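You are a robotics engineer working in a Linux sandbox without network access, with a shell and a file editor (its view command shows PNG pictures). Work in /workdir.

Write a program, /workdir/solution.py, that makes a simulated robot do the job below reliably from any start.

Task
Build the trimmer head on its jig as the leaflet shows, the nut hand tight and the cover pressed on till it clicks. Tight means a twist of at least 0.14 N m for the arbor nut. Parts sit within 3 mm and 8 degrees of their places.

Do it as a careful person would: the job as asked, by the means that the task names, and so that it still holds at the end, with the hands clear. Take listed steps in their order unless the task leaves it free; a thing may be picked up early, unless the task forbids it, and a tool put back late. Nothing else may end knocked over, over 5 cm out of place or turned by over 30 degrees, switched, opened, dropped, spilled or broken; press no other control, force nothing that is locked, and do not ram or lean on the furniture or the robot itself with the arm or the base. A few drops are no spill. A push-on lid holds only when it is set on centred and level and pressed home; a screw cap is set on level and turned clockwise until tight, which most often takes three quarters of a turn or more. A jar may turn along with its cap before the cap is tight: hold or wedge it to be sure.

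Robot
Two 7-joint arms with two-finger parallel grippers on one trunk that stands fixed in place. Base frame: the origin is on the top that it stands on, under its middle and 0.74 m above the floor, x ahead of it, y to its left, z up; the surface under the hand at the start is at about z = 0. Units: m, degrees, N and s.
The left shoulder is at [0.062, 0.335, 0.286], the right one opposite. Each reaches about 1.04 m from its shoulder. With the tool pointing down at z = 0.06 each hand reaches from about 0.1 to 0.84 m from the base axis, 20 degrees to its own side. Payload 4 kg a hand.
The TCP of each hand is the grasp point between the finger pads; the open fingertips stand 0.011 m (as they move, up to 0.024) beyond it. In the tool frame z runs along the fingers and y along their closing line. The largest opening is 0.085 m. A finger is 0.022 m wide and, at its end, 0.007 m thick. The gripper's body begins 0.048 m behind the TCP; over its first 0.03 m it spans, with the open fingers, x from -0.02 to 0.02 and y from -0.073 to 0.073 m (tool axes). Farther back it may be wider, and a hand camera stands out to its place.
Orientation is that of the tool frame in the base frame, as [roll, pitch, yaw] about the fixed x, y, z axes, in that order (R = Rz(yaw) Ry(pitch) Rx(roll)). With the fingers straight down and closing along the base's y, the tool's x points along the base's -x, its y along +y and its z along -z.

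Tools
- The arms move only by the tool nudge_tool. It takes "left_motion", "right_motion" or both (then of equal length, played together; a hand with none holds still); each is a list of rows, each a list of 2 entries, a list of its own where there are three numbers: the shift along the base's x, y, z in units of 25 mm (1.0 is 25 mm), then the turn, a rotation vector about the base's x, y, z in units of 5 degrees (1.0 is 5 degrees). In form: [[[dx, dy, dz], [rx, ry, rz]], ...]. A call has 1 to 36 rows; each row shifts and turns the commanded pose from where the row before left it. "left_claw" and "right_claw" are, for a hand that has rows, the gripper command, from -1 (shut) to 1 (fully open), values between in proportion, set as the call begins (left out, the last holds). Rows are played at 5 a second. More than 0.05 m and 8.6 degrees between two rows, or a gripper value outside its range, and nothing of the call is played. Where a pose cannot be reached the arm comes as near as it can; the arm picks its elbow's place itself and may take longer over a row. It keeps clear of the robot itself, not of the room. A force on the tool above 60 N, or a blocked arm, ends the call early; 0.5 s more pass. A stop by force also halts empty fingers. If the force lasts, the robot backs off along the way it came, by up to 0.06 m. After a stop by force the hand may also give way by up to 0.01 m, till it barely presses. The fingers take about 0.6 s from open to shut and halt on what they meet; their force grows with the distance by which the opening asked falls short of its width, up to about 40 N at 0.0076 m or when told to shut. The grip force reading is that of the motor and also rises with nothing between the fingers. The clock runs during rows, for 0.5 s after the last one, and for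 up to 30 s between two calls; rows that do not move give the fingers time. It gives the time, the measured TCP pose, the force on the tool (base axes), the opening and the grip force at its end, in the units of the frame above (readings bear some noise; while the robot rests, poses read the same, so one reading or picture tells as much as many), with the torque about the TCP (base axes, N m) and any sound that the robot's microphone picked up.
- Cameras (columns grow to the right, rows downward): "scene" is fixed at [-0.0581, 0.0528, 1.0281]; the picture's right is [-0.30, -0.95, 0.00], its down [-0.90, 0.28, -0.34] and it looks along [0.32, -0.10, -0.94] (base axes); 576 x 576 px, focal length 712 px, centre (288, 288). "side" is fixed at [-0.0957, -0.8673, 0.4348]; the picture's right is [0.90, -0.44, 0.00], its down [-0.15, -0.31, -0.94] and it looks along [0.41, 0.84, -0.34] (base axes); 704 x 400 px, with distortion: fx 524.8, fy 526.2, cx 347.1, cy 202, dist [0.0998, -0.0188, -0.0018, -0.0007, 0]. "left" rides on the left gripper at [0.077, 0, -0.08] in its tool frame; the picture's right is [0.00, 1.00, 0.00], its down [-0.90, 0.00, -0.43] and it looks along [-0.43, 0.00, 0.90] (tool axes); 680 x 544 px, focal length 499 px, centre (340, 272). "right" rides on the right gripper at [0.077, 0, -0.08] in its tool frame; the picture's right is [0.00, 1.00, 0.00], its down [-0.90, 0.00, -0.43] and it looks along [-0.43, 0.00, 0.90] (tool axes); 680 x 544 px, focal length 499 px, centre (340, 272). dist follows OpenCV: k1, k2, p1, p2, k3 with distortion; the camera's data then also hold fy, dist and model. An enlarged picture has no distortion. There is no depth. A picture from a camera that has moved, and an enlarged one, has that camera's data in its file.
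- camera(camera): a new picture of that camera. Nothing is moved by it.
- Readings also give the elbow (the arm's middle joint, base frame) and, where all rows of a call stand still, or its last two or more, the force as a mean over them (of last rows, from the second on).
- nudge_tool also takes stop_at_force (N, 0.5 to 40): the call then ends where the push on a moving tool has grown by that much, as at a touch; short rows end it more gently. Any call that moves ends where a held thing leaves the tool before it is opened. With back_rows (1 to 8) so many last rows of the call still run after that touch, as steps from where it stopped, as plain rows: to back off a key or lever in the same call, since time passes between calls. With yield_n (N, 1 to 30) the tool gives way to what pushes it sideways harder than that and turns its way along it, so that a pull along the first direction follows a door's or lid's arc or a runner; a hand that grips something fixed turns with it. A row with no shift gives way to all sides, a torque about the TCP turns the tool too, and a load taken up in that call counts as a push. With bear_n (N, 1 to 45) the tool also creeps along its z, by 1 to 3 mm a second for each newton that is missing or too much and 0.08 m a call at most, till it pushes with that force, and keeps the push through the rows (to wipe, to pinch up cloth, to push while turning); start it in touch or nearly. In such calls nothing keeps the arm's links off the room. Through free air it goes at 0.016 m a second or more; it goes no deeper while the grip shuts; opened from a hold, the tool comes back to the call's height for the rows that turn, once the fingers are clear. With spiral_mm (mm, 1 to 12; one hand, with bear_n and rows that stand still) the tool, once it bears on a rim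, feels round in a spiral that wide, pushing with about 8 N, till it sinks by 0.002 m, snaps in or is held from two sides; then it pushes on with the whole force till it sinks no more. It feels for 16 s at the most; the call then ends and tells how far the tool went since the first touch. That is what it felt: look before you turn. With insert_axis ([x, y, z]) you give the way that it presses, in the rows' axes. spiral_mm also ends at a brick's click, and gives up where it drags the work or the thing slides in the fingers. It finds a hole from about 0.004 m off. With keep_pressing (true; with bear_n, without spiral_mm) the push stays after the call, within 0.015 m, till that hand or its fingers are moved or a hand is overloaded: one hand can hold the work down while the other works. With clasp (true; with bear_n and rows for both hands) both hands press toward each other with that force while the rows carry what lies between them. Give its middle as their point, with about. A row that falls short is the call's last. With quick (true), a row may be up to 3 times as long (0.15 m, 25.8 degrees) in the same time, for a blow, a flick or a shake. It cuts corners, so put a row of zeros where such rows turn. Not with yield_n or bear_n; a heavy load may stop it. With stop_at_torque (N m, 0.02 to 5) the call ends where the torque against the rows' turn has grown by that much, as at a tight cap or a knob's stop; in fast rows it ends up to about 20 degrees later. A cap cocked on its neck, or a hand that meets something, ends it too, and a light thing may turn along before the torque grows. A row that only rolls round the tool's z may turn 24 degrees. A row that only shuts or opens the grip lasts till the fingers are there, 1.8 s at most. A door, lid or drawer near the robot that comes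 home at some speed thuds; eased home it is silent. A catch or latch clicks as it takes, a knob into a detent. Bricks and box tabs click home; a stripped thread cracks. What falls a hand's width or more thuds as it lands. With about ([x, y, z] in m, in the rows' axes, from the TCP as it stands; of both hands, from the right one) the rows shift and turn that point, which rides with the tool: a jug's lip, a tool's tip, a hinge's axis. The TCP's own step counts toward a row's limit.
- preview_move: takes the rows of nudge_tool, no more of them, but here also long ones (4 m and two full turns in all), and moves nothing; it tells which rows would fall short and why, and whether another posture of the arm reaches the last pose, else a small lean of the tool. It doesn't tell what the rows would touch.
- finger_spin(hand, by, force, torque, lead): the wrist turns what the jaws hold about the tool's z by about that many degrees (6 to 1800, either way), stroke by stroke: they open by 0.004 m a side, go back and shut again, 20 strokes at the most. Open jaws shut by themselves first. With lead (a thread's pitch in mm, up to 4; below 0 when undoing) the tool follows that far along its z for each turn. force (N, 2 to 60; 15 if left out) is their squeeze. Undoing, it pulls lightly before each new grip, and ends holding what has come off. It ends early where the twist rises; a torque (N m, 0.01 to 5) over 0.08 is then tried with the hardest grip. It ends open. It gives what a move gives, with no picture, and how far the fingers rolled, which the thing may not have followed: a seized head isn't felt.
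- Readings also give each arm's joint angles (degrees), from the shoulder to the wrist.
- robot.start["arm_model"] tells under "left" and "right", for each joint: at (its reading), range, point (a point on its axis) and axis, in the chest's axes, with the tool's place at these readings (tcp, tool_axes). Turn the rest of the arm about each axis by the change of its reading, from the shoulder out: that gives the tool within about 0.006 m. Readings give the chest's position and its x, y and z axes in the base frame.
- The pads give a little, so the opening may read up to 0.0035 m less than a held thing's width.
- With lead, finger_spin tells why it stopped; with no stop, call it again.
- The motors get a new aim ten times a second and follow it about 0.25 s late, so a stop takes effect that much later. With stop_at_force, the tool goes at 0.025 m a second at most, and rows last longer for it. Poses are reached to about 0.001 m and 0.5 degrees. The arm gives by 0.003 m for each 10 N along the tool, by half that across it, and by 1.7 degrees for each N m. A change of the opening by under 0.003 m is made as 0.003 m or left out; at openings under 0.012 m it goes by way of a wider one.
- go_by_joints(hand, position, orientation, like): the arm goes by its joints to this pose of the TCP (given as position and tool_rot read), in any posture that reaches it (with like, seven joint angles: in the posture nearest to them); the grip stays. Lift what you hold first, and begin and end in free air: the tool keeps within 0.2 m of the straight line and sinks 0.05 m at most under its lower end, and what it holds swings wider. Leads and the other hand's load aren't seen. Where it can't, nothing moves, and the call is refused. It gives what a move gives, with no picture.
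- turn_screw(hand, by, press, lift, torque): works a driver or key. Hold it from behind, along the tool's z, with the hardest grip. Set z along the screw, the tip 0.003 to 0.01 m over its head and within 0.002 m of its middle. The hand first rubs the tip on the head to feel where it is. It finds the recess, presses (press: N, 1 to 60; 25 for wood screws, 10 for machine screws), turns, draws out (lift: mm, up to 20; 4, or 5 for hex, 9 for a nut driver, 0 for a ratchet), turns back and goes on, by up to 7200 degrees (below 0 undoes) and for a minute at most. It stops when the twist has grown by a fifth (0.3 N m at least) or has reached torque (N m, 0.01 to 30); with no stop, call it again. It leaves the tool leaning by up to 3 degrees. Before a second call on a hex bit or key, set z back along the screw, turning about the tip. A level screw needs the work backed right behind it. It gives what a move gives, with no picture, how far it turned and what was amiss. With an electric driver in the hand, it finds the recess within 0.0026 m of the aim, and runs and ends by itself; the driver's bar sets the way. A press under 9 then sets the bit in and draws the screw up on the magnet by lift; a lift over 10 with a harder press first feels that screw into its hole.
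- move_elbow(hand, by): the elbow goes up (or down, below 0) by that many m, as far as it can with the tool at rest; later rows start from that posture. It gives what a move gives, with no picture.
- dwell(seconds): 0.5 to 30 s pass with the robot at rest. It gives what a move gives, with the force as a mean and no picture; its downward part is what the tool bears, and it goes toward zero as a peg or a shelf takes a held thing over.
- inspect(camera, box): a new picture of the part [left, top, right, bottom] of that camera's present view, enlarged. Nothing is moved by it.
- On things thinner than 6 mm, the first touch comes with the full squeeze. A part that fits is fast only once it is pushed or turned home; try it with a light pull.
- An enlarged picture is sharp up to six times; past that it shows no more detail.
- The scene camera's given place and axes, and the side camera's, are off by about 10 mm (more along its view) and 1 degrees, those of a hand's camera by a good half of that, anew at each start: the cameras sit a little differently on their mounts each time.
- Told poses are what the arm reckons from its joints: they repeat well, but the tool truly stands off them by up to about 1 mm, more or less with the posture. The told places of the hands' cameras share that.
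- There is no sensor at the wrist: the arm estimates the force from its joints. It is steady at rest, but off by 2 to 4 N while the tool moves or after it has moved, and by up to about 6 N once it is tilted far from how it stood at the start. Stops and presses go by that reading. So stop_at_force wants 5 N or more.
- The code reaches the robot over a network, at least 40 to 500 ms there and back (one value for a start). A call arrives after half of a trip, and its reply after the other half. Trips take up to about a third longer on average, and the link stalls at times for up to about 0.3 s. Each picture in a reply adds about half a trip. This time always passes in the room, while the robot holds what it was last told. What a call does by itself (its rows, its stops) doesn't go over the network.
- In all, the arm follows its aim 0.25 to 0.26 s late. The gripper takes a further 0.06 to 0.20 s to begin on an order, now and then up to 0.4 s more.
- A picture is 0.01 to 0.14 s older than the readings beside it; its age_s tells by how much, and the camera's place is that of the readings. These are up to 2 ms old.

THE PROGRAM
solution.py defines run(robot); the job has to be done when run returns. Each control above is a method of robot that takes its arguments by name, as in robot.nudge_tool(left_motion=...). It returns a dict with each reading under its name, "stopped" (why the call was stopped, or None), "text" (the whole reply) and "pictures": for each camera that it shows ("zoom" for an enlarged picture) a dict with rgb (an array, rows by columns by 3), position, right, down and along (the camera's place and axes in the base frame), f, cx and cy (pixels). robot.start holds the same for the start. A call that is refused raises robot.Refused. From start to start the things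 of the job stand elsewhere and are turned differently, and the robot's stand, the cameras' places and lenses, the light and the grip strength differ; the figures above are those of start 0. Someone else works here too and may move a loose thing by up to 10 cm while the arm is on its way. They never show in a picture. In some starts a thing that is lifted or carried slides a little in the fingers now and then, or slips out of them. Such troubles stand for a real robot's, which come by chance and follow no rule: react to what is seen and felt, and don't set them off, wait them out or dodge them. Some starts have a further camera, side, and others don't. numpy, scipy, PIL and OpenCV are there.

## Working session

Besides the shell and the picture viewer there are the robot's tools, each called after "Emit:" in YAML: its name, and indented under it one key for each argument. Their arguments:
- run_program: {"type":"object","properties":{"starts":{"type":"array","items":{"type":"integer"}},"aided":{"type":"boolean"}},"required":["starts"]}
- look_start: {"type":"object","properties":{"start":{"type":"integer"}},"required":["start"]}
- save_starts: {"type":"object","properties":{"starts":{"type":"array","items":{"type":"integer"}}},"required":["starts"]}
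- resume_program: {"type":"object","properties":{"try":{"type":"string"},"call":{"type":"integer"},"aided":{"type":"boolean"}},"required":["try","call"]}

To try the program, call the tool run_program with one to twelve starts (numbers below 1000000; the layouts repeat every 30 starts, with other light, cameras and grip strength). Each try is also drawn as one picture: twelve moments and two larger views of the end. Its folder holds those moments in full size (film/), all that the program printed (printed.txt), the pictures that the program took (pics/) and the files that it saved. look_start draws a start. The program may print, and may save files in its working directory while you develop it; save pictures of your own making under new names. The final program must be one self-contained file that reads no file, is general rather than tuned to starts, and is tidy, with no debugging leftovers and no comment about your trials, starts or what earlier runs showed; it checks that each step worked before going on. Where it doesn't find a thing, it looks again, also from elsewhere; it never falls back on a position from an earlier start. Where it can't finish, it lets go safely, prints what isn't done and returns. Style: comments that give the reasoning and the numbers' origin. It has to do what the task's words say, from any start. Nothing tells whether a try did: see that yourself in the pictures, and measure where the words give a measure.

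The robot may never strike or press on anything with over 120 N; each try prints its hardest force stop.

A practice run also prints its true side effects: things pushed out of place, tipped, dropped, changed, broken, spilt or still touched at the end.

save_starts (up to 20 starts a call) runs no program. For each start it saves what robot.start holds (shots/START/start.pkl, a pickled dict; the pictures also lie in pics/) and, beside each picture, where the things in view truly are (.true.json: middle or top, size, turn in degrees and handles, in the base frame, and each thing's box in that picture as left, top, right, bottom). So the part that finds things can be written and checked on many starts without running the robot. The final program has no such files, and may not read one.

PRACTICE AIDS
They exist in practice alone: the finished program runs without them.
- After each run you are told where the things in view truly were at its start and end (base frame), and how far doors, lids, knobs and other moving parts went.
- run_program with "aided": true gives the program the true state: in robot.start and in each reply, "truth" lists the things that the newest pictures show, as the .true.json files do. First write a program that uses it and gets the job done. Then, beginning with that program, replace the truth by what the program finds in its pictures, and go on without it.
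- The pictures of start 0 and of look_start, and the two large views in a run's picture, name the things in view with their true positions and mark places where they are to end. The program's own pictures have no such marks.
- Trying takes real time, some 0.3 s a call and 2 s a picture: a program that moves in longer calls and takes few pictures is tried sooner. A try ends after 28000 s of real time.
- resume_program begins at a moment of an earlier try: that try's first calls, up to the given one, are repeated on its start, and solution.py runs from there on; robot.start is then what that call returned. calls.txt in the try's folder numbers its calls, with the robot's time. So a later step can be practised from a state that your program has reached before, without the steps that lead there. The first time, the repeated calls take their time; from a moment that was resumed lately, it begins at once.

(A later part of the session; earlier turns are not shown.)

View /workdir/pics/a.png

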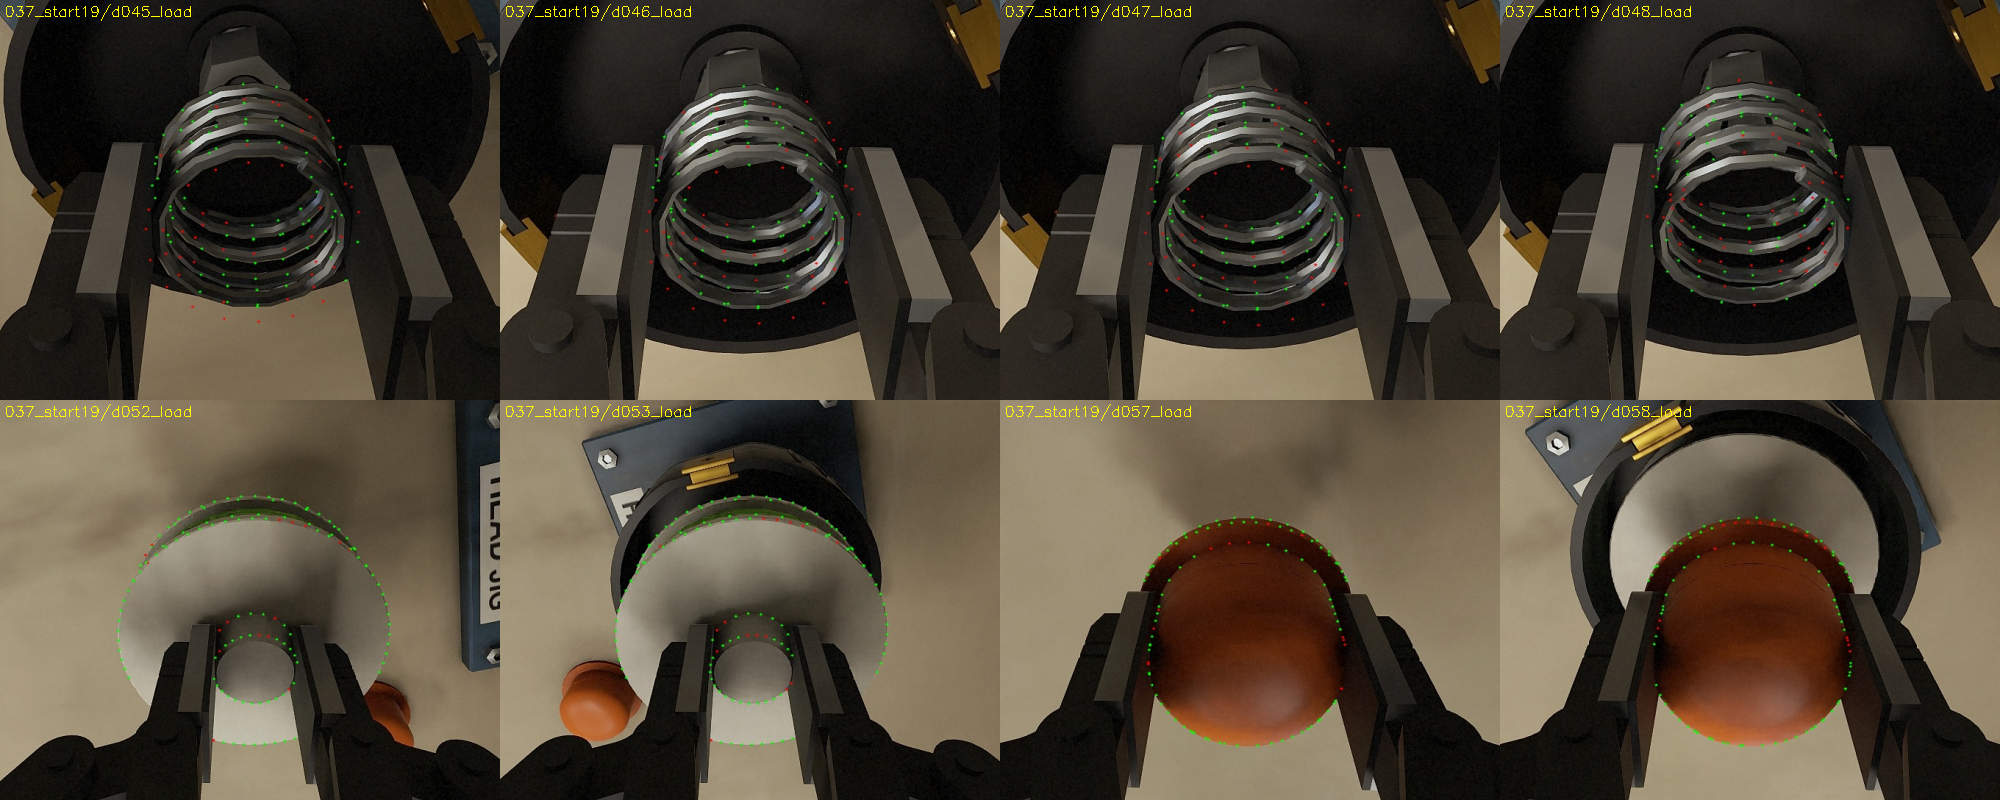

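```bash
cd /workdir && wc -l src/*.py && cat src/00_head.py src/10_geometry.py src/20_shapes.py
```

```text
   23 src/00_head.py
   77 src/10_geometry.py
  245 src/20_shapes.py
  216 src/30_vision.py
  233 src/35_parts.py
  314 src/40_find.py
  225 src/50_arm.py
  210 src/60_plan.py
  509 src/70_job.py
 2052 total
"""Build the trimmer head on its jig: housing, nut, two eyelets, spring, spool, knob, cover.

The scene camera finds the jig and the parts by colour and outline. Each hand camera is
then calibrated on the jig and measures each part three times: where it lies, how it sits
in the fingers, and how it sits in the head. Parts are lowered by touch, searched in where
they catch, and pressed home. A part that can't be gripped the way it is fitted (too far,
hemmed in, fallen over) is first stood upright on a free spot.
"""

import copy
import itertools
from contextlib import suppress
from dataclasses import dataclass, field, replace
from functools import cached_property, partial
from typing import Callable, Sequence

import cv2
import numpy as np
from numpy.linalg import inv, norm
from scipy.optimize import least_squares
from scipy.spatial.transform import Rotation


# ---------------------------------------------------------------------------
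# Geometry. Lengths are in mm and angles in degrees throughout; a pose is a
# 4 x 4 matrix.
# ---------------------------------------------------------------------------

def frame(origin=(0, 0, 0), axes=None):
    pose = np.eye(4)
    pose[:3, 3] = origin
    if axes is not None:
        pose[:3, :3] = axes
    return pose


def turn(vector):
    return Rotation.from_rotvec(vector, degrees=True).as_matrix()


def turn_between(a, b):
    """The rotation vector, in the outer axes, that turns pose a into pose b."""
    return Rotation.from_matrix(b[:3, :3] @ a[:3, :3].T).as_rotvec(degrees=True)


def upright(x, y, z=0.0, yaw=0.0):
    return frame((x, y, z), turn([0, 0, yaw]))


def apply(pose, points):
    return np.asarray(points, float) @ pose[:3, :3].T + pose[:3, 3]


def shifted(pose, by):
    return frame(pose[:3, 3] + by, pose[:3, :3])


def raised(pose, by):
    return shifted(pose, [0, 0, by])


def varied(pose, change, pivot=(0, 0, 0)):
    """The pose shifted by change[:3] and turned by change[3:] about its own point pivot."""
    axes = turn(change[3:]) @ pose[:3, :3]
    return frame(apply(pose, pivot) + change[:3] - axes @ np.asarray(pivot, float), axes)


def yaw_of(pose):
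    return np.degrees(np.arctan2(pose[1, 0], pose[0, 0]))


def tilt_of(pose):
    return np.degrees(np.arccos(np.clip(pose[2, 2], -1, 1)))


def bearing(vector):
    return np.degrees(np.arctan2(vector[1], vector[0]))


def toward(angle):
    return np.array([np.cos(np.radians(angle)), np.sin(np.radians(angle)), 0.0])


def wrap(angle, period=360.0):
    return (angle + period / 2) % period - period / 2


def beyond(value, low, high):
    return np.maximum(np.maximum(low - value, value - high), 0)


def unit(vectors):
    return vectors / np.maximum(norm(vectors, axis=-1, keepdims=True), 1e-9)


def apart(a, b):
    """Distance of two poses as seen from above."""
    return norm(a[:2, 3] - b[:2, 3])


# ---------------------------------------------------------------------------
# Shapes. The sizes are triangulated from hand camera pictures of the parts.
# Each frame has its origin in the middle of the foot and z up, and lies as
# the jig's frame once the part is fitted: the label at -x, the slots at +-y.
# ---------------------------------------------------------------------------

SIDES = (1, -1)
SKIN = 0.1      # solids are this much thinner than their edges, so as not to hide them


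def line(a, b, count):
    a, b = np.array(a, float), np.array(b, float)
    share = (np.arange(count)[:, None] + 0.5) / count
    return a + share * (b - a), np.tile(unit(b - a), (count, 1))


def arc(radius, z, count, start=0.0, end=360.0):
    angle = np.radians(start + (np.arange(count) + 0.5) / count * (end - start))
    cos, sin, zero = np.cos(angle), np.sin(angle), np.zeros(count)
    return (np.column_stack([radius * cos, radius * sin, zero + z]),
            np.column_stack([-sin, cos, zero]))


def loop(corners, count):
    return [line(a, b, count) for a, b in zip(corners, np.roll(corners, -1, 0))]


def rectangle(x0, x1, half_width, z):
    return [(x0, -half_width, z), (x1, -half_width, z), (x1, half_width, z), (x0, half_width, z)]


class Shape:
    """Edges to look for, and a solid(x, y, z, r) that tells which of them are hidden.

    contour(eye) adds the outlines of smooth surfaces, which depend on the viewpoint;
    slack is how closely (mm) the edges follow the real ones.
    """

    def __init__(self, radius, height, edges, solid, contour=None, slack=0.2):
        self.radius, self.height, self.slack = radius, height, slack
        self.edges, self.solid, self.contour = edges, solid, contour
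        self.middle = np.array([0, 0, height / 2])

    @cached_property
    def hull(self):
        """Points all round the outside, about 3 mm apart."""
        edges = list(self.edges)
        for side in [(0, 0, 1), *map(toward, range(0, 180, 15))] if self.contour else ():
            edges += self.contour(1000 * np.array(side))
        points = np.vstack([points for points, _ in edges])
        return points[np.unique(np.round(points / 3), axis=0, return_index=True)[1]]

    def hides(self, points, eye):
        rays = unit(eye - points)
        size = np.hypot(self.radius, self.height / 2)
        first = np.maximum(np.sum((self.middle - points) * rays, axis=1) - size, 0.6)
        steps = first[:, None] + np.arange(0, 2 * size, np.clip(size / 40, 0.6, 1.5))
        x, y, z = (points.T[..., None] + rays.T[..., None] * steps).astype(np.float32)
        return self.solid(x, y, z, np.sqrt(x * x + y * y)).any(1)

    def edges_from(self, eye):
        edges = self.edges + (self.contour(eye) if self.contour else [])
        points, tangents = (np.vstack(column) for column in zip(*edges))
        shown = ~self.hides(points, eye)
        return points[shown], tangents[shown]


def between(value, low, high):
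    return (value > low + SKIN) & (value < high - SKIN)


def turned_contour(profile):
    """Outline of a turned surface given by rows of radius, z and the normal's elevation."""
    r, z, elevation = np.array(profile, float).T
    nr, nz = np.cos(np.radians(elevation)), np.sin(np.radians(elevation))

    def contour(eye):
        cos = (nr * r + nz * (z - eye[2])) / (nr * max(np.hypot(*eye[:2]), 1e-3))
        grazed = np.abs(cos) < 1
        edges = []
        for side in SIDES:
            angle = np.arctan2(eye[1], eye[0]) + side * np.arccos(np.clip(cos, -1, 1))
            points = np.column_stack([r * np.cos(angle), r * np.sin(angle), z])[grazed]
            normals = np.column_stack([nr * np.cos(angle), nr * np.sin(angle), nz])[grazed]
            spaced = np.unique(np.round(points / 2.5), axis=0, return_index=True)[1]
            edges.append((points[spaced], unit(np.cross(normals, eye - points))[spaced]))
        return edges
    return contour


LABEL = rectangle(-61.7, -44.5, 37.15, 10.4)


def jig_shape():
    edges = loop(rectangle(-65, 65, 65, 10), 20) + loop(LABEL, 12)
    edges += [arc(16, 45, 60), arc(4, 67, 24), arc(19, 13, 24)]     # post, stud's tip, collar
    edges += [line((-4, side * y, z), (4, side * y, z), 6)
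              for side in SIDES for y, z in ((6, 53), (7, 45))]     # the key's flats

    def solid(x, y, z, r):
        return ((r < 16 - SKIN) & between(z, 0, 45) | (r < 5) & between(z, 0, 66)
                | (r < 9) & between(y, -7, 7) & between(z, 0, 50))
    return Shape(20, 67, edges, solid, turned_contour([(16, z, 0) for z in range(20, 42, 3)]))


def housing_shape():
    edges = [arc(13.9, 8, 30), arc(13.9, 4, 20)]                    # hub
    for radius, flat in ((51.8, 49.5), (48.15, 46.5)):              # the wall, outside and inside
        half = np.degrees(np.arcsin(flat / radius))
        end = np.sqrt(radius ** 2 - flat ** 2)
        edges += [arc(radius, 36, 40, middle - half, middle + half) for middle in (0, 180)]
        for side, y in itertools.product(SIDES, (flat, -flat)):     # flats and slots
            edges += [line((side * 7, y, 36), (side * end, y, 36), 3),
                      line((side * 7, y, 36), (side * 7, y, 20), 5),
                      line((0, y, 20), (side * 7, y, 20), 3)]
    edges += [line((a * 7, b * 46.5, 36), (a * 7, b * 49.5, 36), 4) for a in SIDES for b in SIDES]
    for side, middle in zip(SIDES, (0, 180)):                       # foot and keyed hole
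        edges += [arc(51.8, 0, 24, middle - 70, middle + 70),
                  line((-14, side * 49.5, 0), (14, side * 49.5, 0), 6)]
        for z in (0, 8):
            edges += [arc(10, z, 8, middle - 45, middle + 45),
                      line((-5, side * 7.5, z), (5, side * 7.5, z), 6)]

    def solid(x, y, z, r):
        wall = ((r > 48.15 + SKIN) | (abs(y) > 46.5 + SKIN)) & ((abs(x) > 7.1) | (z < 19.9))
        return ((r < 51.8 - SKIN) & between(y, -49.5, 49.5) & between(z, 0, 36)
                & (wall | (r < 13.9 - SKIN) & (z < 8 - SKIN) | (z < 4 - SKIN)))
    return Shape(52, 36, edges, solid)


def nut_shape():
    corners = np.array([9.5 / np.cos(np.pi / 6) * toward(a) for a in range(0, 360, 60)])
    top = corners + [0, 0, 16]
    edges = loop(top, 8) + loop(corners, 5) + [arc(5.5, 16, 30), arc(5.5, 0, 16)]
    edges += [line(a, b, 6) for a, b in zip(corners, top)]

    def solid(x, y, z, r):
        across = np.maximum(abs(y), abs(y) / 2 + abs(x) * np.cos(np.pi / 6))
        return (across < 9.5 - SKIN / 2) & (r > 5.5 + SKIN) & between(z, 0, 16)
    return Shape(11, 16, edges, solid)


def eyelet_shape():
    """Two flanges of 18 x 16 x 1.55 on a core 13.3 wide; the rims are slightly rounded."""
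    edges = []
    for a in SIDES:
        for z in (0.15, 15.85):
            edges += [line((-9, a * y, z), (9, a * y, z), 10) for y in (2, 3.55)]
            edges += [line((a * 6.65, -2, z), (a * 6.65, 2, z), 5)]
            edges += [line((a * 9, b * 2.2, z), (a * 9, b * 3.35, z), 3) for b in SIDES]
        edges += [line((a * 9, b * y, 0), (a * 9, b * y, 16), 9) for b in SIDES for y in (2, 3.55)]
        points, tangents = arc(2.6, a * 3.55, 12)
        edges.append((points[:, [0, 2, 1]] + [0, 0, 8], tangents[:, [0, 2, 1]]))

    def solid(x, y, z, _):
        return (between(x, -9, 9) & (abs(y) < 3.52) & between(z, 0.15, 15.85)
                & (between(x, -6.65, 6.65) | (abs(y) > 2.03)))
    return Shape(9.7, 16, edges, solid)


def spring_shape():
    """4.5 right-handed turns of 2.7 mm wire, of which 0.8 at each end lie nearly flat."""
    turns, heights = (0, 0.8, 3.7, 4.5), (1.35, 2.4, 21.6, 22.65)
    wire, _ = arc(15.75, 0, 81, 0, 4.5 * 360)
    wire[:, 2] = np.interp((np.arange(81) + 0.5) / 18, turns, heights)
    tangents = unit(np.gradient(wire, axis=0))

    def contour(eye):
        aside = 1.35 * unit(np.cross(tangents, eye - wire))
        return [(wire + side * aside, tangents) for side in SIDES]

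    def solid(x, y, z, r):
        inside = between(r, 14.4, 17.1) & between(z, 0, 24)
        phase = np.arctan2(y[inside], x[inside]) / (2 * np.pi)
        nearest = phase + np.round(np.interp(z[inside], heights, turns) - phase)
        above = z[inside] - np.interp(nearest, turns, heights, np.inf, np.inf)
        inside[inside] = np.hypot(r[inside] - 15.75, above) < 1.35 - 2 * SKIN
        return inside
    return Shape(17, 24, [], solid, contour, slack=0.3)


def spool_shape():
    edges = [arc(41.1, 22.7, 72), arc(41.1, 19.3, 36), arc(41.1, 3.6, 24), arc(41.1, 0.4, 60),
             arc(12, 22.7, 20), arc(12, 33.9, 30), arc(19.2, 0.4, 36)]  # flanges, boss and recess

    def solid(x, y, z, r):
        return (r < 41.1 - SKIN) & between(z, 0.4, 22.7) | (r < 12 - SKIN) & between(z, 1, 33.9)
    return Shape(41.2, 35, edges, solid, slack=0.35)


def knob_shape():
    corner, centre = 5.9, 19.8      # the crown's rounding and the height of its centre
    profile = [(21.8 - corner + corner * np.cos(np.radians(a)),
                centre + corner * np.sin(np.radians(a)), a) for a in np.arange(0, 75, 0.1)]
    profile += [(21.8, z, 0) for z in range(5, 19, 3)]

    def solid(x, y, z, r):
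        crown = np.hypot(np.maximum(r - 21.8 + corner, 0), np.maximum(z - centre, 0))
        return (r < 27 - SKIN) & between(z, 0.2, 2.9) | (crown < corner - 0.3) & (z > 1)
    return Shape(27, 28, [arc(27, 2.9, 60), arc(27, 0.2, 40), arc(21.8, 2.9, 30)], solid,
                 turned_contour(profile), slack=0.35)


def cover_shape():
    edges = [arc(55.6, 7.8, 90), arc(55.6, 0.4, 60), arc(53.2, 0.4, 50),    # skirt
             arc(25.8, 19.2, 50), arc(23, 19.2, 50), arc(23, 6, 30)]        # collar

    def solid(x, y, z, r):
        return (between(r, 23, 55.6) & between(z, 6, 7.8) | between(r, 53.2, 55.6)
                & between(z, 0.4, 7) | between(r, 23, 25.8) & between(z, 6, 19.2))
    return Shape(55.6, 19.2, edges, solid, slack=0.35)


LEAFLET_SLOPE = 60.0


def on_leaflet(across, up):
    """A point of the leaflet, an A3 board that leans back from its lower edge along +x."""
    cos, sin, _ = toward(LEAFLET_SLOPE)
    return up * cos, across, 4 + up * sin


LEAFLET_CORNERS = [on_leaflet(-210, 0), on_leaflet(210, 0),
                   on_leaflet(210, 300), on_leaflet(-210, 300)]
LEAFLET = Shape(1, 0, loop(LEAFLET_CORNERS, 50), lambda x, y, z, r: r < 0, slack=2.5)
JIG = jig_shape()


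def finger_tip(opening):
    """How far the fingertips stand beyond the TCP. They swing on 57 mm links, which
    gives the stated 11 mm when open and 24 mm when shut."""
    return np.sqrt(57.15 ** 2 - (opening / 2 - 5.5) ** 2) - 32.8


def fingers_shape(opening):
    """The fingers in the tool's frame, as something that hides edges."""
    tip = finger_tip(opening)

    def solid(x, y, z, _):
        out, back = abs(y) - opening / 2, tip - z
        pads = (abs(x) < 11.7) & (back > -0.7) & (out > -0.2) & (out < 8.5 + back / 3)
        return pads | (abs(x) < 19) & (back > 43) & (out > 2)
    return Shape(opening / 2 + 70, 0, [], solid)
```

```bash
cd /workdir && cat src/30_vision.py src/35_parts.py
```

```text
# ---------------------------------------------------------------------------
# Measuring: the edges of a shape are laid on the edges in a picture.
# ---------------------------------------------------------------------------

EDGE = 0.012    # least slope of log brightness per pixel that counts as an edge
BLANKS = 40     # about a third of a small shape's edge points in sight


class View:
    """A picture and the pose of its camera (x right, y down, z along the view).

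    correction leads from the camera as told to the real one; inspect(box) takes an
    enlarged picture, for as long as the camera stays where it is.
    """

    def __init__(self, picture, correction=np.eye(4), inspect=None):
        self.correction, self.inspect = correction, inspect
        self.rgb = np.asarray(picture["rgb"])
        self.f = float(picture["f"])
        # The told centre counts from the picture's corner, arrays from a pixel's middle.
        self.centre = np.array([picture["cx"], picture["cy"]], float) - 0.5
        axes = np.column_stack([picture[key] for key in ("right", "down", "along")])
        self.told = frame(1000 * np.asarray(picture["position"], float),
                          Rotation.from_matrix(axes).as_matrix())
        self.pose = self.told @ correction
        self.screens = []       # (shape, pose) of things that may hide what is measured
        self._slopes, self._kept = {}, np.ones((*self.rgb.shape[:2], 1), np.uint8)

    def project(self, points, pose=None):
        local = apply(inv(self.pose if pose is None else pose), points)
        return self.centre + self.f * local[..., :2] / np.maximum(local[..., 2:], 1.0)

    def on_level(self, pixels, z):
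        """Where the rays through these pixels meet the level z."""
        flat = (np.asarray(pixels, float) - self.centre) / self.f
        rays = flat @ self.pose[:3, :2].T + self.pose[:3, 2]
        return self.pose[:3, 3] + rays * (z - self.pose[2, 3]) / np.minimum(rays[..., 2:], -1e-3)

    def pixels_per_mm(self, point):
        return self.f / max(apply(inv(self.pose), point)[2], 1.0)

    def contains(self, pixels, margin=3):
        size = np.array(self.rgb.shape[1::-1])
        return np.all((pixels >= margin) & (pixels <= size - 1 - margin), axis=-1)

    def closer(self, point, half):
        """A new, enlarged view of +-half mm around a point; past six times there is no gain."""
        size = np.array(self.rgb.shape[1::-1])
        extent = size * np.clip(2 * half * self.pixels_per_mm(point) / size.min(), 1 / 6, 1)
        corner = np.clip(self.project(point) - extent / 2, 0, size - extent)
        box = [int(round(value)) for value in (*corner, *(corner + extent))]
        view = View(self.inspect(box=box)["pictures"]["zoom"], self.correction)
        view.screens = list(self.screens)
        return view

    def within(self, pose):
        """The same view, with all poses counted from another frame."""
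        view = copy.copy(self)
        view.pose = inv(pose) @ self.pose
        view.screens = [(shape, inv(pose) @ place) for shape, place in self.screens]
        return view

    def unscreened(self, points):
        shown = np.ones(len(points), bool)
        for screen, place in self.screens:
            back = inv(place)
            shown[shown] = ~screen.hides(apply(back, points[shown]), apply(back, self.pose[:3, 3]))
        return shown

    def without_known_edges(self):
        """The same view with the edges of the screens struck out."""
        view = copy.copy(self)
        view._slopes, view._kept = {}, self._kept.copy()
        for shape, pose in self.screens[1:]:
            _, pixels, normals = self.outline(shape, pose)
            scale = self.pixels_per_mm(pose[:3, 3])
            along = 3 * scale * normals[:, ::-1] * [1, -1]      # points are up to 6 mm apart
            strokes = np.stack([pixels - along, pixels + along], 1).astype(np.int32)
            cv2.polylines(view._kept, list(strokes), False, 0, round(3 * scale))
        return view

    def slopes(self, blur):
        """Products of the colour gradients. Logarithms make an edge on the black
        housing count like one on the white spool, in any light."""
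        if blur not in self._slopes:
            image = cv2.GaussianBlur(np.log(self.rgb.astype(np.float32) + 25), (0, 0), blur)
            gx, gy = (cv2.Sobel(image, cv2.CV_32F, *order, scale=blur / 8)
                      for order in ((1, 0), (0, 1)))
            self._slopes[blur] = self._kept * np.dstack([(gx * gx - gy * gy).mean(2),
                                                         2 * (gx * gy).mean(2)])
        return self._slopes[blur]

    @cached_property
    def least_edge(self):
        """For each pixel, the strength that stands out of the grain, which is coarse in the dark:
        one and a half times the median around it, and between one and three times EDGE."""
        percent = np.clip(150 * np.sqrt(norm(self.slopes(1.0), axis=2)) / EDGE, 100, 300)
        return cv2.medianBlur((percent / 2).astype(np.uint8), 41) * EDGE / 50

    def strength(self, pixels, normals, blur):
        """Edge strength at pixels (n, m, 2) for edges that run across normals (n, 2)."""
        slopes = cv2.remap(self.slopes(blur), pixels.astype(np.float32), None, cv2.INTER_LINEAR)
        nx, ny = normals.astype(np.float32).T[:, :, None]
        return np.sqrt(np.maximum(slopes[..., 0] * (nx * nx - ny * ny)
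                                  + slopes[..., 1] * 2 * nx * ny, 0))

    def outline(self, shape, pose, margin=3):
        """The shape's edge points in sight: in its own frame, as pixels, and their normals."""
        points, tangents = shape.edges_from(apply(inv(pose), self.pose[:3, 3]))
        world = apply(pose, points)
        pixels = self.project(world)
        along = self.project(apply(pose, points + 0.1 * tangents)) - pixels
        keep = self.contains(pixels, margin)
        keep &= norm(along, axis=1) > 0.02 * self.pixels_per_mm(pose[:3, 3])    # not end-on
        keep[keep] = self.unscreened(world[keep])
        return points[keep], pixels[keep], unit(along[keep][:, ::-1] * [1, -1])

    def match(self, shape, pose, reach):
        """For each edge point the best picture edge within reach pixels across it.
        Gives the points, their normals, the edges' pixels and their distance (inf: none)."""
        points, pixels, normals = self.outline(shape, pose)
        if not len(points):
            return points, normals, pixels, np.zeros(0)
        steps = np.arange(-np.ceil(reach) - 1, np.ceil(reach) + 1.1, 0.5)
        power = self.strength(pixels[:, None] + steps[:, None] * normals[:, None], normals, 1.0)
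        before, here, after = power[:, :-4], power[:, 2:-2], power[:, 4:]
        column, row = pixels.astype(int).T
        peak = ((here >= power[:, 1:-3]) & (here >= power[:, 3:-1])
                & (here > self.least_edge[row, column, None]))
        merit = peak * here / (here + 2 * EDGE) * np.exp(-(steps[2:-2] / reach) ** 2)
        best = np.arange(len(points)), merit.argmax(1)
        bend = np.maximum(2 * here[best] - before[best] - after[best], 1e-6)
        offset = steps[2:-2][best[1]] + np.clip((after[best] - before[best]) / bend / 2, -0.6, 0.6)
        return (points, normals, pixels + offset[:, None] * normals,
                np.where(merit[best] > 0, np.abs(offset), np.inf))

    def support(self, shape, pose):
        """The share of the shape's edges in sight that the picture bears out."""
        slack = max(1.0, shape.slack * self.pixels_per_mm(pose[:3, 3]))
        distance = self.match(shape, pose, 1.5 * slack)[3]
        return np.sum(distance < slack) / max(len(distance), 40)

    def merit(self, shape, pose):
        """How strong the edges right under the outline are; it ranks fits to one picture.
        A few points fit anywhere, so BLANKS more are counted as if they had no edge."""
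        _, pixels, normals = self.outline(shape, pose)
        power = self.strength(pixels[:, None], normals, 1.5) if len(pixels) else np.zeros(1)
        return np.sum(power / (power + 4 * EDGE)) / (len(power) + BLANKS)


def adjust(arrange, spread, reach):
    """Robust least squares over edge distances.

    arrange(x) lists (view, camera pose, shape, shape's pose) for the unknowns x, whose
    expected sizes are spread (0 holds one fixed). Edges are first sought within reach mm.
    """
    spread = np.asarray(spread, float)
    free = np.flatnonzero(spread)
    x = np.zeros(len(spread))
    for share in (1, 1, 0.6, 0.6, 0.35, 0.2, 0.1, 0.1):
        pairs = []
        for view, camera, shape, pose in arrange(x):
            view.pose = camera
            window = max(2.0, max(reach * share, shape.slack) * view.pixels_per_mm(pose[:3, 3]))
            points, normals, targets, distance = view.match(shape, pose, window)
            found = np.isfinite(distance)
            pairs.append((points[found], normals[found] / window, targets[found]))

        def misses(values):
            return np.concatenate([
                np.sum((view.project(apply(pose, points), camera) - targets) * normals, axis=1)
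                for (view, camera, _, pose), (points, normals, targets)
                in zip(arrange(values), pairs)])

        miss = misses(x)
        slope = np.column_stack([(misses(x + 1e-3 * np.eye(len(x))[i]) - miss) / 1e-3
                                 for i in free])
        step = np.zeros(len(free))
        for scale in (1.0, 0.5, 0.3, 0.3):
            weighted = slope.T / (1 + ((miss + slope @ step) / scale) ** 2) ** 2
            step = -np.linalg.solve(weighted @ slope + np.diag(spread[free] ** -2),
                                    weighted @ miss + x[free] / spread[free] ** 2)
        x[free] += step
    return x


def refine(views, shape, pose, spread, reach):
    """The pose that fits the views best near this one, and its support."""
    x = adjust(lambda x: [(view, view.pose, shape, varied(pose, x, shape.middle))
                          for view in views], spread, reach)
    pose = varied(pose, x, shape.middle)
    return pose, np.mean([view.support(shape, pose) for view in views])


def sweep(view, shape, poses, span, step, axes=((1, 0, 0), (0, 1, 0)), keep=3):
    """Slide each of the poses over a grid of +-span mm along two axes; gives the best few."""
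    line = np.arange(-round(span / step), round(span / step) + 1) * step
    grid = np.stack(np.meshgrid(line, line), -1).reshape(-1, 2).astype(np.float32)
    axes = np.asarray(axes, float)
    blur = max(1.0, round(1.2 * step * view.pixels_per_mm(poses[0][:3, 3])) / 2)
    found = []
    for pose in poses:
        points, pixels, normals = view.outline(shape, pose, margin=-200)
        if len(points) < 20:
            continue
        world = apply(pose, points)
        drift = np.stack([view.project(world + axis) - pixels for axis in axes], 1)
        power = view.strength(pixels[:, None].astype(np.float32)
                              + grid @ drift.astype(np.float32), normals, blur)
        score = (power / (power + 3 * EDGE)).sum(0).reshape(len(line), -1) / (len(power) + BLANKS)
        peaks = np.flatnonzero(score >= cv2.dilate(score, np.ones((5, 5))))
        for i in peaks[np.argsort(-score.flat[peaks])[:keep]]:
            found.append((score.flat[i], shifted(pose, grid[i] @ axes)))
    return [pose for _, pose in sorted(found, key=lambda item: -item[0])[:keep]]


# ---------------------------------------------------------------------------
# Bulk: the room that things take up, as functions that give a point's distance.
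# ---------------------------------------------------------------------------

def drum(outer, low, high, inner=0.0):
    return lambda x, y, z: np.sqrt(beyond(np.sqrt(x * x + y * y), inner, outer) ** 2
                                   + beyond(z, low, high) ** 2)


def block(x0, x1, half_width, low, high):
    return lambda x, y, z: np.sqrt(beyond(x, x0, x1) ** 2 + beyond(y, -half_width, half_width) ** 2
                                   + beyond(z, low, high) ** 2)


def leaflet_bulk(x, y, z):
    """The board and its stand, 10 mm larger all round as the scene camera places it."""
    cos, sin, _ = toward(LEAFLET_SLOPE)
    return block(-10, 200, 220, -10, 315)(x * sin - z * cos, y, x * cos + z * sin)


def clearance(things, centres, radii):
    """The least gap between balls (centres: ..., n, 3) and things, given as (bulk, pose)."""
    least = np.full(centres.shape[:-2], np.inf)
    for bulk, pose in things:
        local = np.moveaxis(apply(inv(pose), centres), -1, 0).astype(np.float32, order="C")
        for distance in bulk:
            least = np.minimum(least, np.min(distance(*local) - radii, axis=-1))
    return least


def hand_balls(opening, width):
    """Balls that fill the hand (tool frame) while it closes from opening to width.
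    The pads' corners are balls of no size; the sizes behind them are read off pictures."""
    y, tip = opening / 2, finger_tip(width)
    finger = [(x, y + out, tip - up, 0)
              for x in (4, 11) for out in (0, 7.5) for up in (0, 9, 18, 28, 37)]
    finger += [(7.5, y + out, tip - up, 0) for out, up in ((12, 8), (14, 20), (16, 29), (19, 37))]
    finger += [(12, y + 9, tip - 45, 8), (6, y + 24, tip - 51, 9),
               (4, y / 2 + 42, -52, 13), (10, y / 2 + 11, -52, 11), (4, 58, -72, 15)]
    body = [(0, 18, -92, 34),                               # palm
            (-42, 12, -92, 22), (-42, 12, -116, 22),        # the block on its back
            (62, 25, -148, 38)]                             # the housing above the camera
    balls = [(a * x, b * y, z, r) for x, y, z, r in finger for a in SIDES for b in SIDES]
    balls += [(x, b * y, z, r) for x, y, z, r in body for b in SIDES]
    balls += [(82, 0, -90, 30), (0, 0, -120, 46)]           # camera, coupling
    balls += [(0, 0, z, 55) for z in (-165, -215, -265, -310)]
    balls = np.array(balls, float)
    return balls[:, :3], balls[:, 3]


TABLE = ([lambda x, y, z: z], frame())
JIG_BULK = [block(-65, 65, 65, 0, 10), drum(19, 0, 45), drum(10, 0, 53), drum(5, 0, 67)]
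BOLTS = rectangle(-54, 54, 54, 12)
BOLT_BULK = [drum(6, -3, 3)]
LEAFLET_BULK = [leaflet_bulk]
TRUNK_BULK = [block(-130, 70, 45, 0, 110), block(-200, 30, 30, 0, 1000)]
ARM_BASE_BULK = [drum(50, 0, 330)]


# ---------------------------------------------------------------------------
# The parts.
# ---------------------------------------------------------------------------

@dataclass
class Grip:
    """A pair of faces to take a part by. They span the heights low to high and +-breadth."""
    width: float
    headings: Sequence      # of the tool's x, in the part's frame
    low: float
    high: float
    breadth: float = 0.0
    offset: float = 0.0     # of their middle from the part's axis, along the closing line
    least: float = 5.0      # so much of their height the pads must cover
    fits: bool = True       # the fingers aren't in the way when the part goes in
    give: float = 0.0       # so much narrower the part may get by turning between the pads
    place: np.ndarray = field(default_factory=frame)    # the frame that all this is told in

    def explains(self, opening):
        """The opening may read 3.5 mm off the width of what is held."""
        return -3.5 - self.give < opening - self.width < 3.5


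def end_to_end(length, half_width, half_depth):
    """The grip on the two ends of a part that lies on its side."""
    return Grip(length, range(0, 360, 180), -half_depth, half_depth, half_width,
                least=0.6 * half_depth, fits=False,
                place=frame((0, 0, length / 2), turn([90, 0, 0])))


@dataclass(eq=False)
class Kind:
    name: str
    shape: Shape
    bulk: list
    colour: Callable        # of lightness, redness and yellowness, as given by tints()
    grips: list
    seats: list             # (y, z) of its foot in the jig's frame
    entry: float            # so far above the seat it first meets the head
    base: str               # what centres it
    period: float = 0.0     # it looks the same after this turn; 0: after any
    keyed: bool = False     # it goes in only turned as the jig, or half a turn from that
    snug: float = 0.0       # the last stretch of its way in takes force
    press: float = 12.0     # N that it is pushed home with at the least
    two_ended: bool = False     # it is the same upside down
    flanks: range = range(0)    # the bearings of the sides that it can lie on
    flank_tilt: float = 90.0    # its tilt when it does

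    @cached_property
    def rests(self):
        """The axes in which it stays put on a table, and how many quarter turns each is from
        standing upright. One grasp is good for one such turn."""
        lying = [turn(self.flank_tilt * toward(flank + 90)) for flank in self.flanks]
        return (np.array([np.eye(3), *lying, turn([180, 0, 0])]),
                np.array([0] + [1] * len(lying) + [0 if self.two_ended else 2]))

    @property
    def proof(self):
        """The support that shows it is there: clutter may bear out nearly half of a small
        shape's edges by chance, but under a third of a large one's."""
        return np.interp(self.shape.radius, (10, 25), (0.5, 0.35))


@dataclass(eq=False)
class Part:
    kind: Kind
    pose: np.ndarray


def middle_of(part):
    return apply(part.pose, part.kind.shape.middle)


def pinches(part):
    """Grips across a part from any side, on whatever corners it turns that way. They serve
    to bring it out of a nook in which its faces can't be reached."""
    place = inv(part.pose) @ frame(middle_of(part))
    hull = apply(inv(place), part.kind.shape.hull)
    widths = [2 * np.abs(hull @ toward(heading + 90)).max() for heading in ALL_ROUND]
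    return [Grip(width, [heading], hull[:, 2].min(), hull[:, 2].max(), breadth=4, least=2,
                 fits=False, give=width - min(widths), place=place)
            for heading, width in zip(ALL_ROUND, widths)]


def on_its_foot(pose):
    """Upright on the table, as far as a camera can tell."""
    return tilt_of(pose) < 4 and abs(pose[2, 3]) < 3


def flipped(kind, pose):
    return pose @ frame(2 * kind.shape.middle, turn([180, 0, 0]))


def placed(kind, pose):
    """A part in a pose, the upper of two like ends taken as its top."""
    if kind.two_ended and tilt_of(pose) > 90:
        pose = flipped(kind, pose)
    return Part(kind, upright(*pose[:2, 3], 0, yaw_of(pose)) if on_its_foot(pose) else pose)


def steel(light, red, yellow):
    """Grey, and busy with highlights and shadows, which the table's stains aren't."""
    contrast = cv2.morphologyEx(light, cv2.MORPH_GRADIENT, np.ones((5, 5)))
    grey = (red > -0.26) & (red < 0.1) & (yellow > -0.4) & (yellow < 0.08)
    return grey * np.clip(2 * contrast - 0.2, 0, 1)


def brass(_, red, yellow):
    return (red > -0.1) * (red < 0.5) * np.clip(4 * (yellow - np.maximum(red, 0.1)), 0, 1)


def black(light, red, yellow):
    return (light < -0.35) & (yellow < -0.12) & (abs(red + 0.12) < 0.13)


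def white(light, _, yellow):
    return (light > 0) & (yellow > -0.24) & (yellow < -0.06)


def orange(_, red, yellow):
    return (red > 0.5) & (yellow > 0.1)


def purple(_, red, yellow):
    return (red > 0.05) & (yellow < -0.33)


def blue(_, red, yellow):
    return (red < -0.25) & (yellow < -0.3)


def housing_flats(x, y, z):
    return block(46.5, 49.5, 13, 0, 36)(abs(y), x, z)


ALL_ROUND = range(0, 360, 15)
OFF_THE_SLOTS = [side + angle for side in (90, 270) for angle in range(-45, 46, 15)]

# The seats stack up from the post's top at 45: the housing's floor is 4 thick, its hub 8,
# its slots begin at 20 and its rim is at 36; the spool rides on the spring 4.7 above the floor.
HOUSING = Kind("housing", housing_shape(),
               [drum(52, 0, 36, 48.1), housing_flats, drum(52, 0, 4, 9), drum(14, 0, 8, 9)],
               black, [Grip(5, OFF_THE_SLOTS, 18, 36, breadth=6, offset=49.4),
                       Grip(43, (90, 270), 0, 6, offset=30.3, least=4, fits=False)],    # hole to wall
               [(0, 45)], entry=22, base="jig", period=180, keyed=True, flanks=ALL_ROUND)
NUT = Kind("nut", nut_shape(), [drum(11, 0, 16)], steel,
           [Grip(19, range(0, 360, 60), 4, 16, breadth=5, least=4),
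            Grip(21.9, range(30, 360, 60), 0, 16, fits=False), end_to_end(16, 9, 9)],
           [(0, 53)], entry=14, base="jig", period=60, two_ended=True, flanks=range(30, 360, 60))
EYELET = Kind("eyelet", eyelet_shape(), [block(-9, 9, 3.55, 0, 16)], brass,
              [Grip(7.1, range(0, 360, 180), 5, 16, breadth=8, least=3),
               Grip(18, range(90, 360, 180), 0, 16, breadth=3.3, least=2, fits=False),
               end_to_end(16, 9, 3.5)],
              [(47.8, 65), (-47.8, 65)], entry=16, base="housing", period=180, keyed=True,
              two_ended=True, flanks=range(0, 360, 90))
SPRING = Kind("spring", spring_shape(), [drum(17.2, 0, 24)], steel,
              [Grip(34.4, ALL_ROUND, 7, 24), end_to_end(24, 10, 16)],
              [(0, 49)], entry=20, base="housing", two_ended=True, flanks=ALL_ROUND)
SPOOL = Kind("spool", spool_shape(), [drum(41.2, 0, 23), drum(12, 0, 35)], white,
             [Grip(24, ALL_ROUND, 24.5, 34), Grip(82.2, ALL_ROUND, 0, 23, least=15, fits=False)],
             [(0, 53.7)], entry=28, base="housing", flanks=ALL_ROUND)
KNOB = Kind("knob", knob_shape(), [drum(27, 0, 3), drum(22, 0, 28)], orange,
            [Grip(44, ALL_ROUND, 5, 20), Grip(54, ALL_ROUND, 0, 3, least=2.9, fits=False)],
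            [(0, 76.7)], entry=13, base="spool", snug=8, press=25,
            flanks=ALL_ROUND, flank_tilt=106)       # on its flange and its crown
COVER = Kind("cover", cover_shape(),
             [drum(55.6, 0, 8, 53), drum(55.6, 5.5, 8, 23), drum(26, 5.5, 19.2, 23)], purple,
             [Grip(51.8, ALL_ROUND, 9.5, 19),
              Grip(33.5, ALL_ROUND, 0, 12, offset=38.8, least=10, fits=False)],   # hole to skirt
             [(0, 76)], entry=25, base="housing", snug=3,
             flanks=ALL_ROUND, flank_tilt=60)       # let go like that, it sinks onto its foot
STEPS = [HOUSING, NUT, EYELET, EYELET, SPRING, SPOOL, KNOB, COVER]      # the leaflet's order
```

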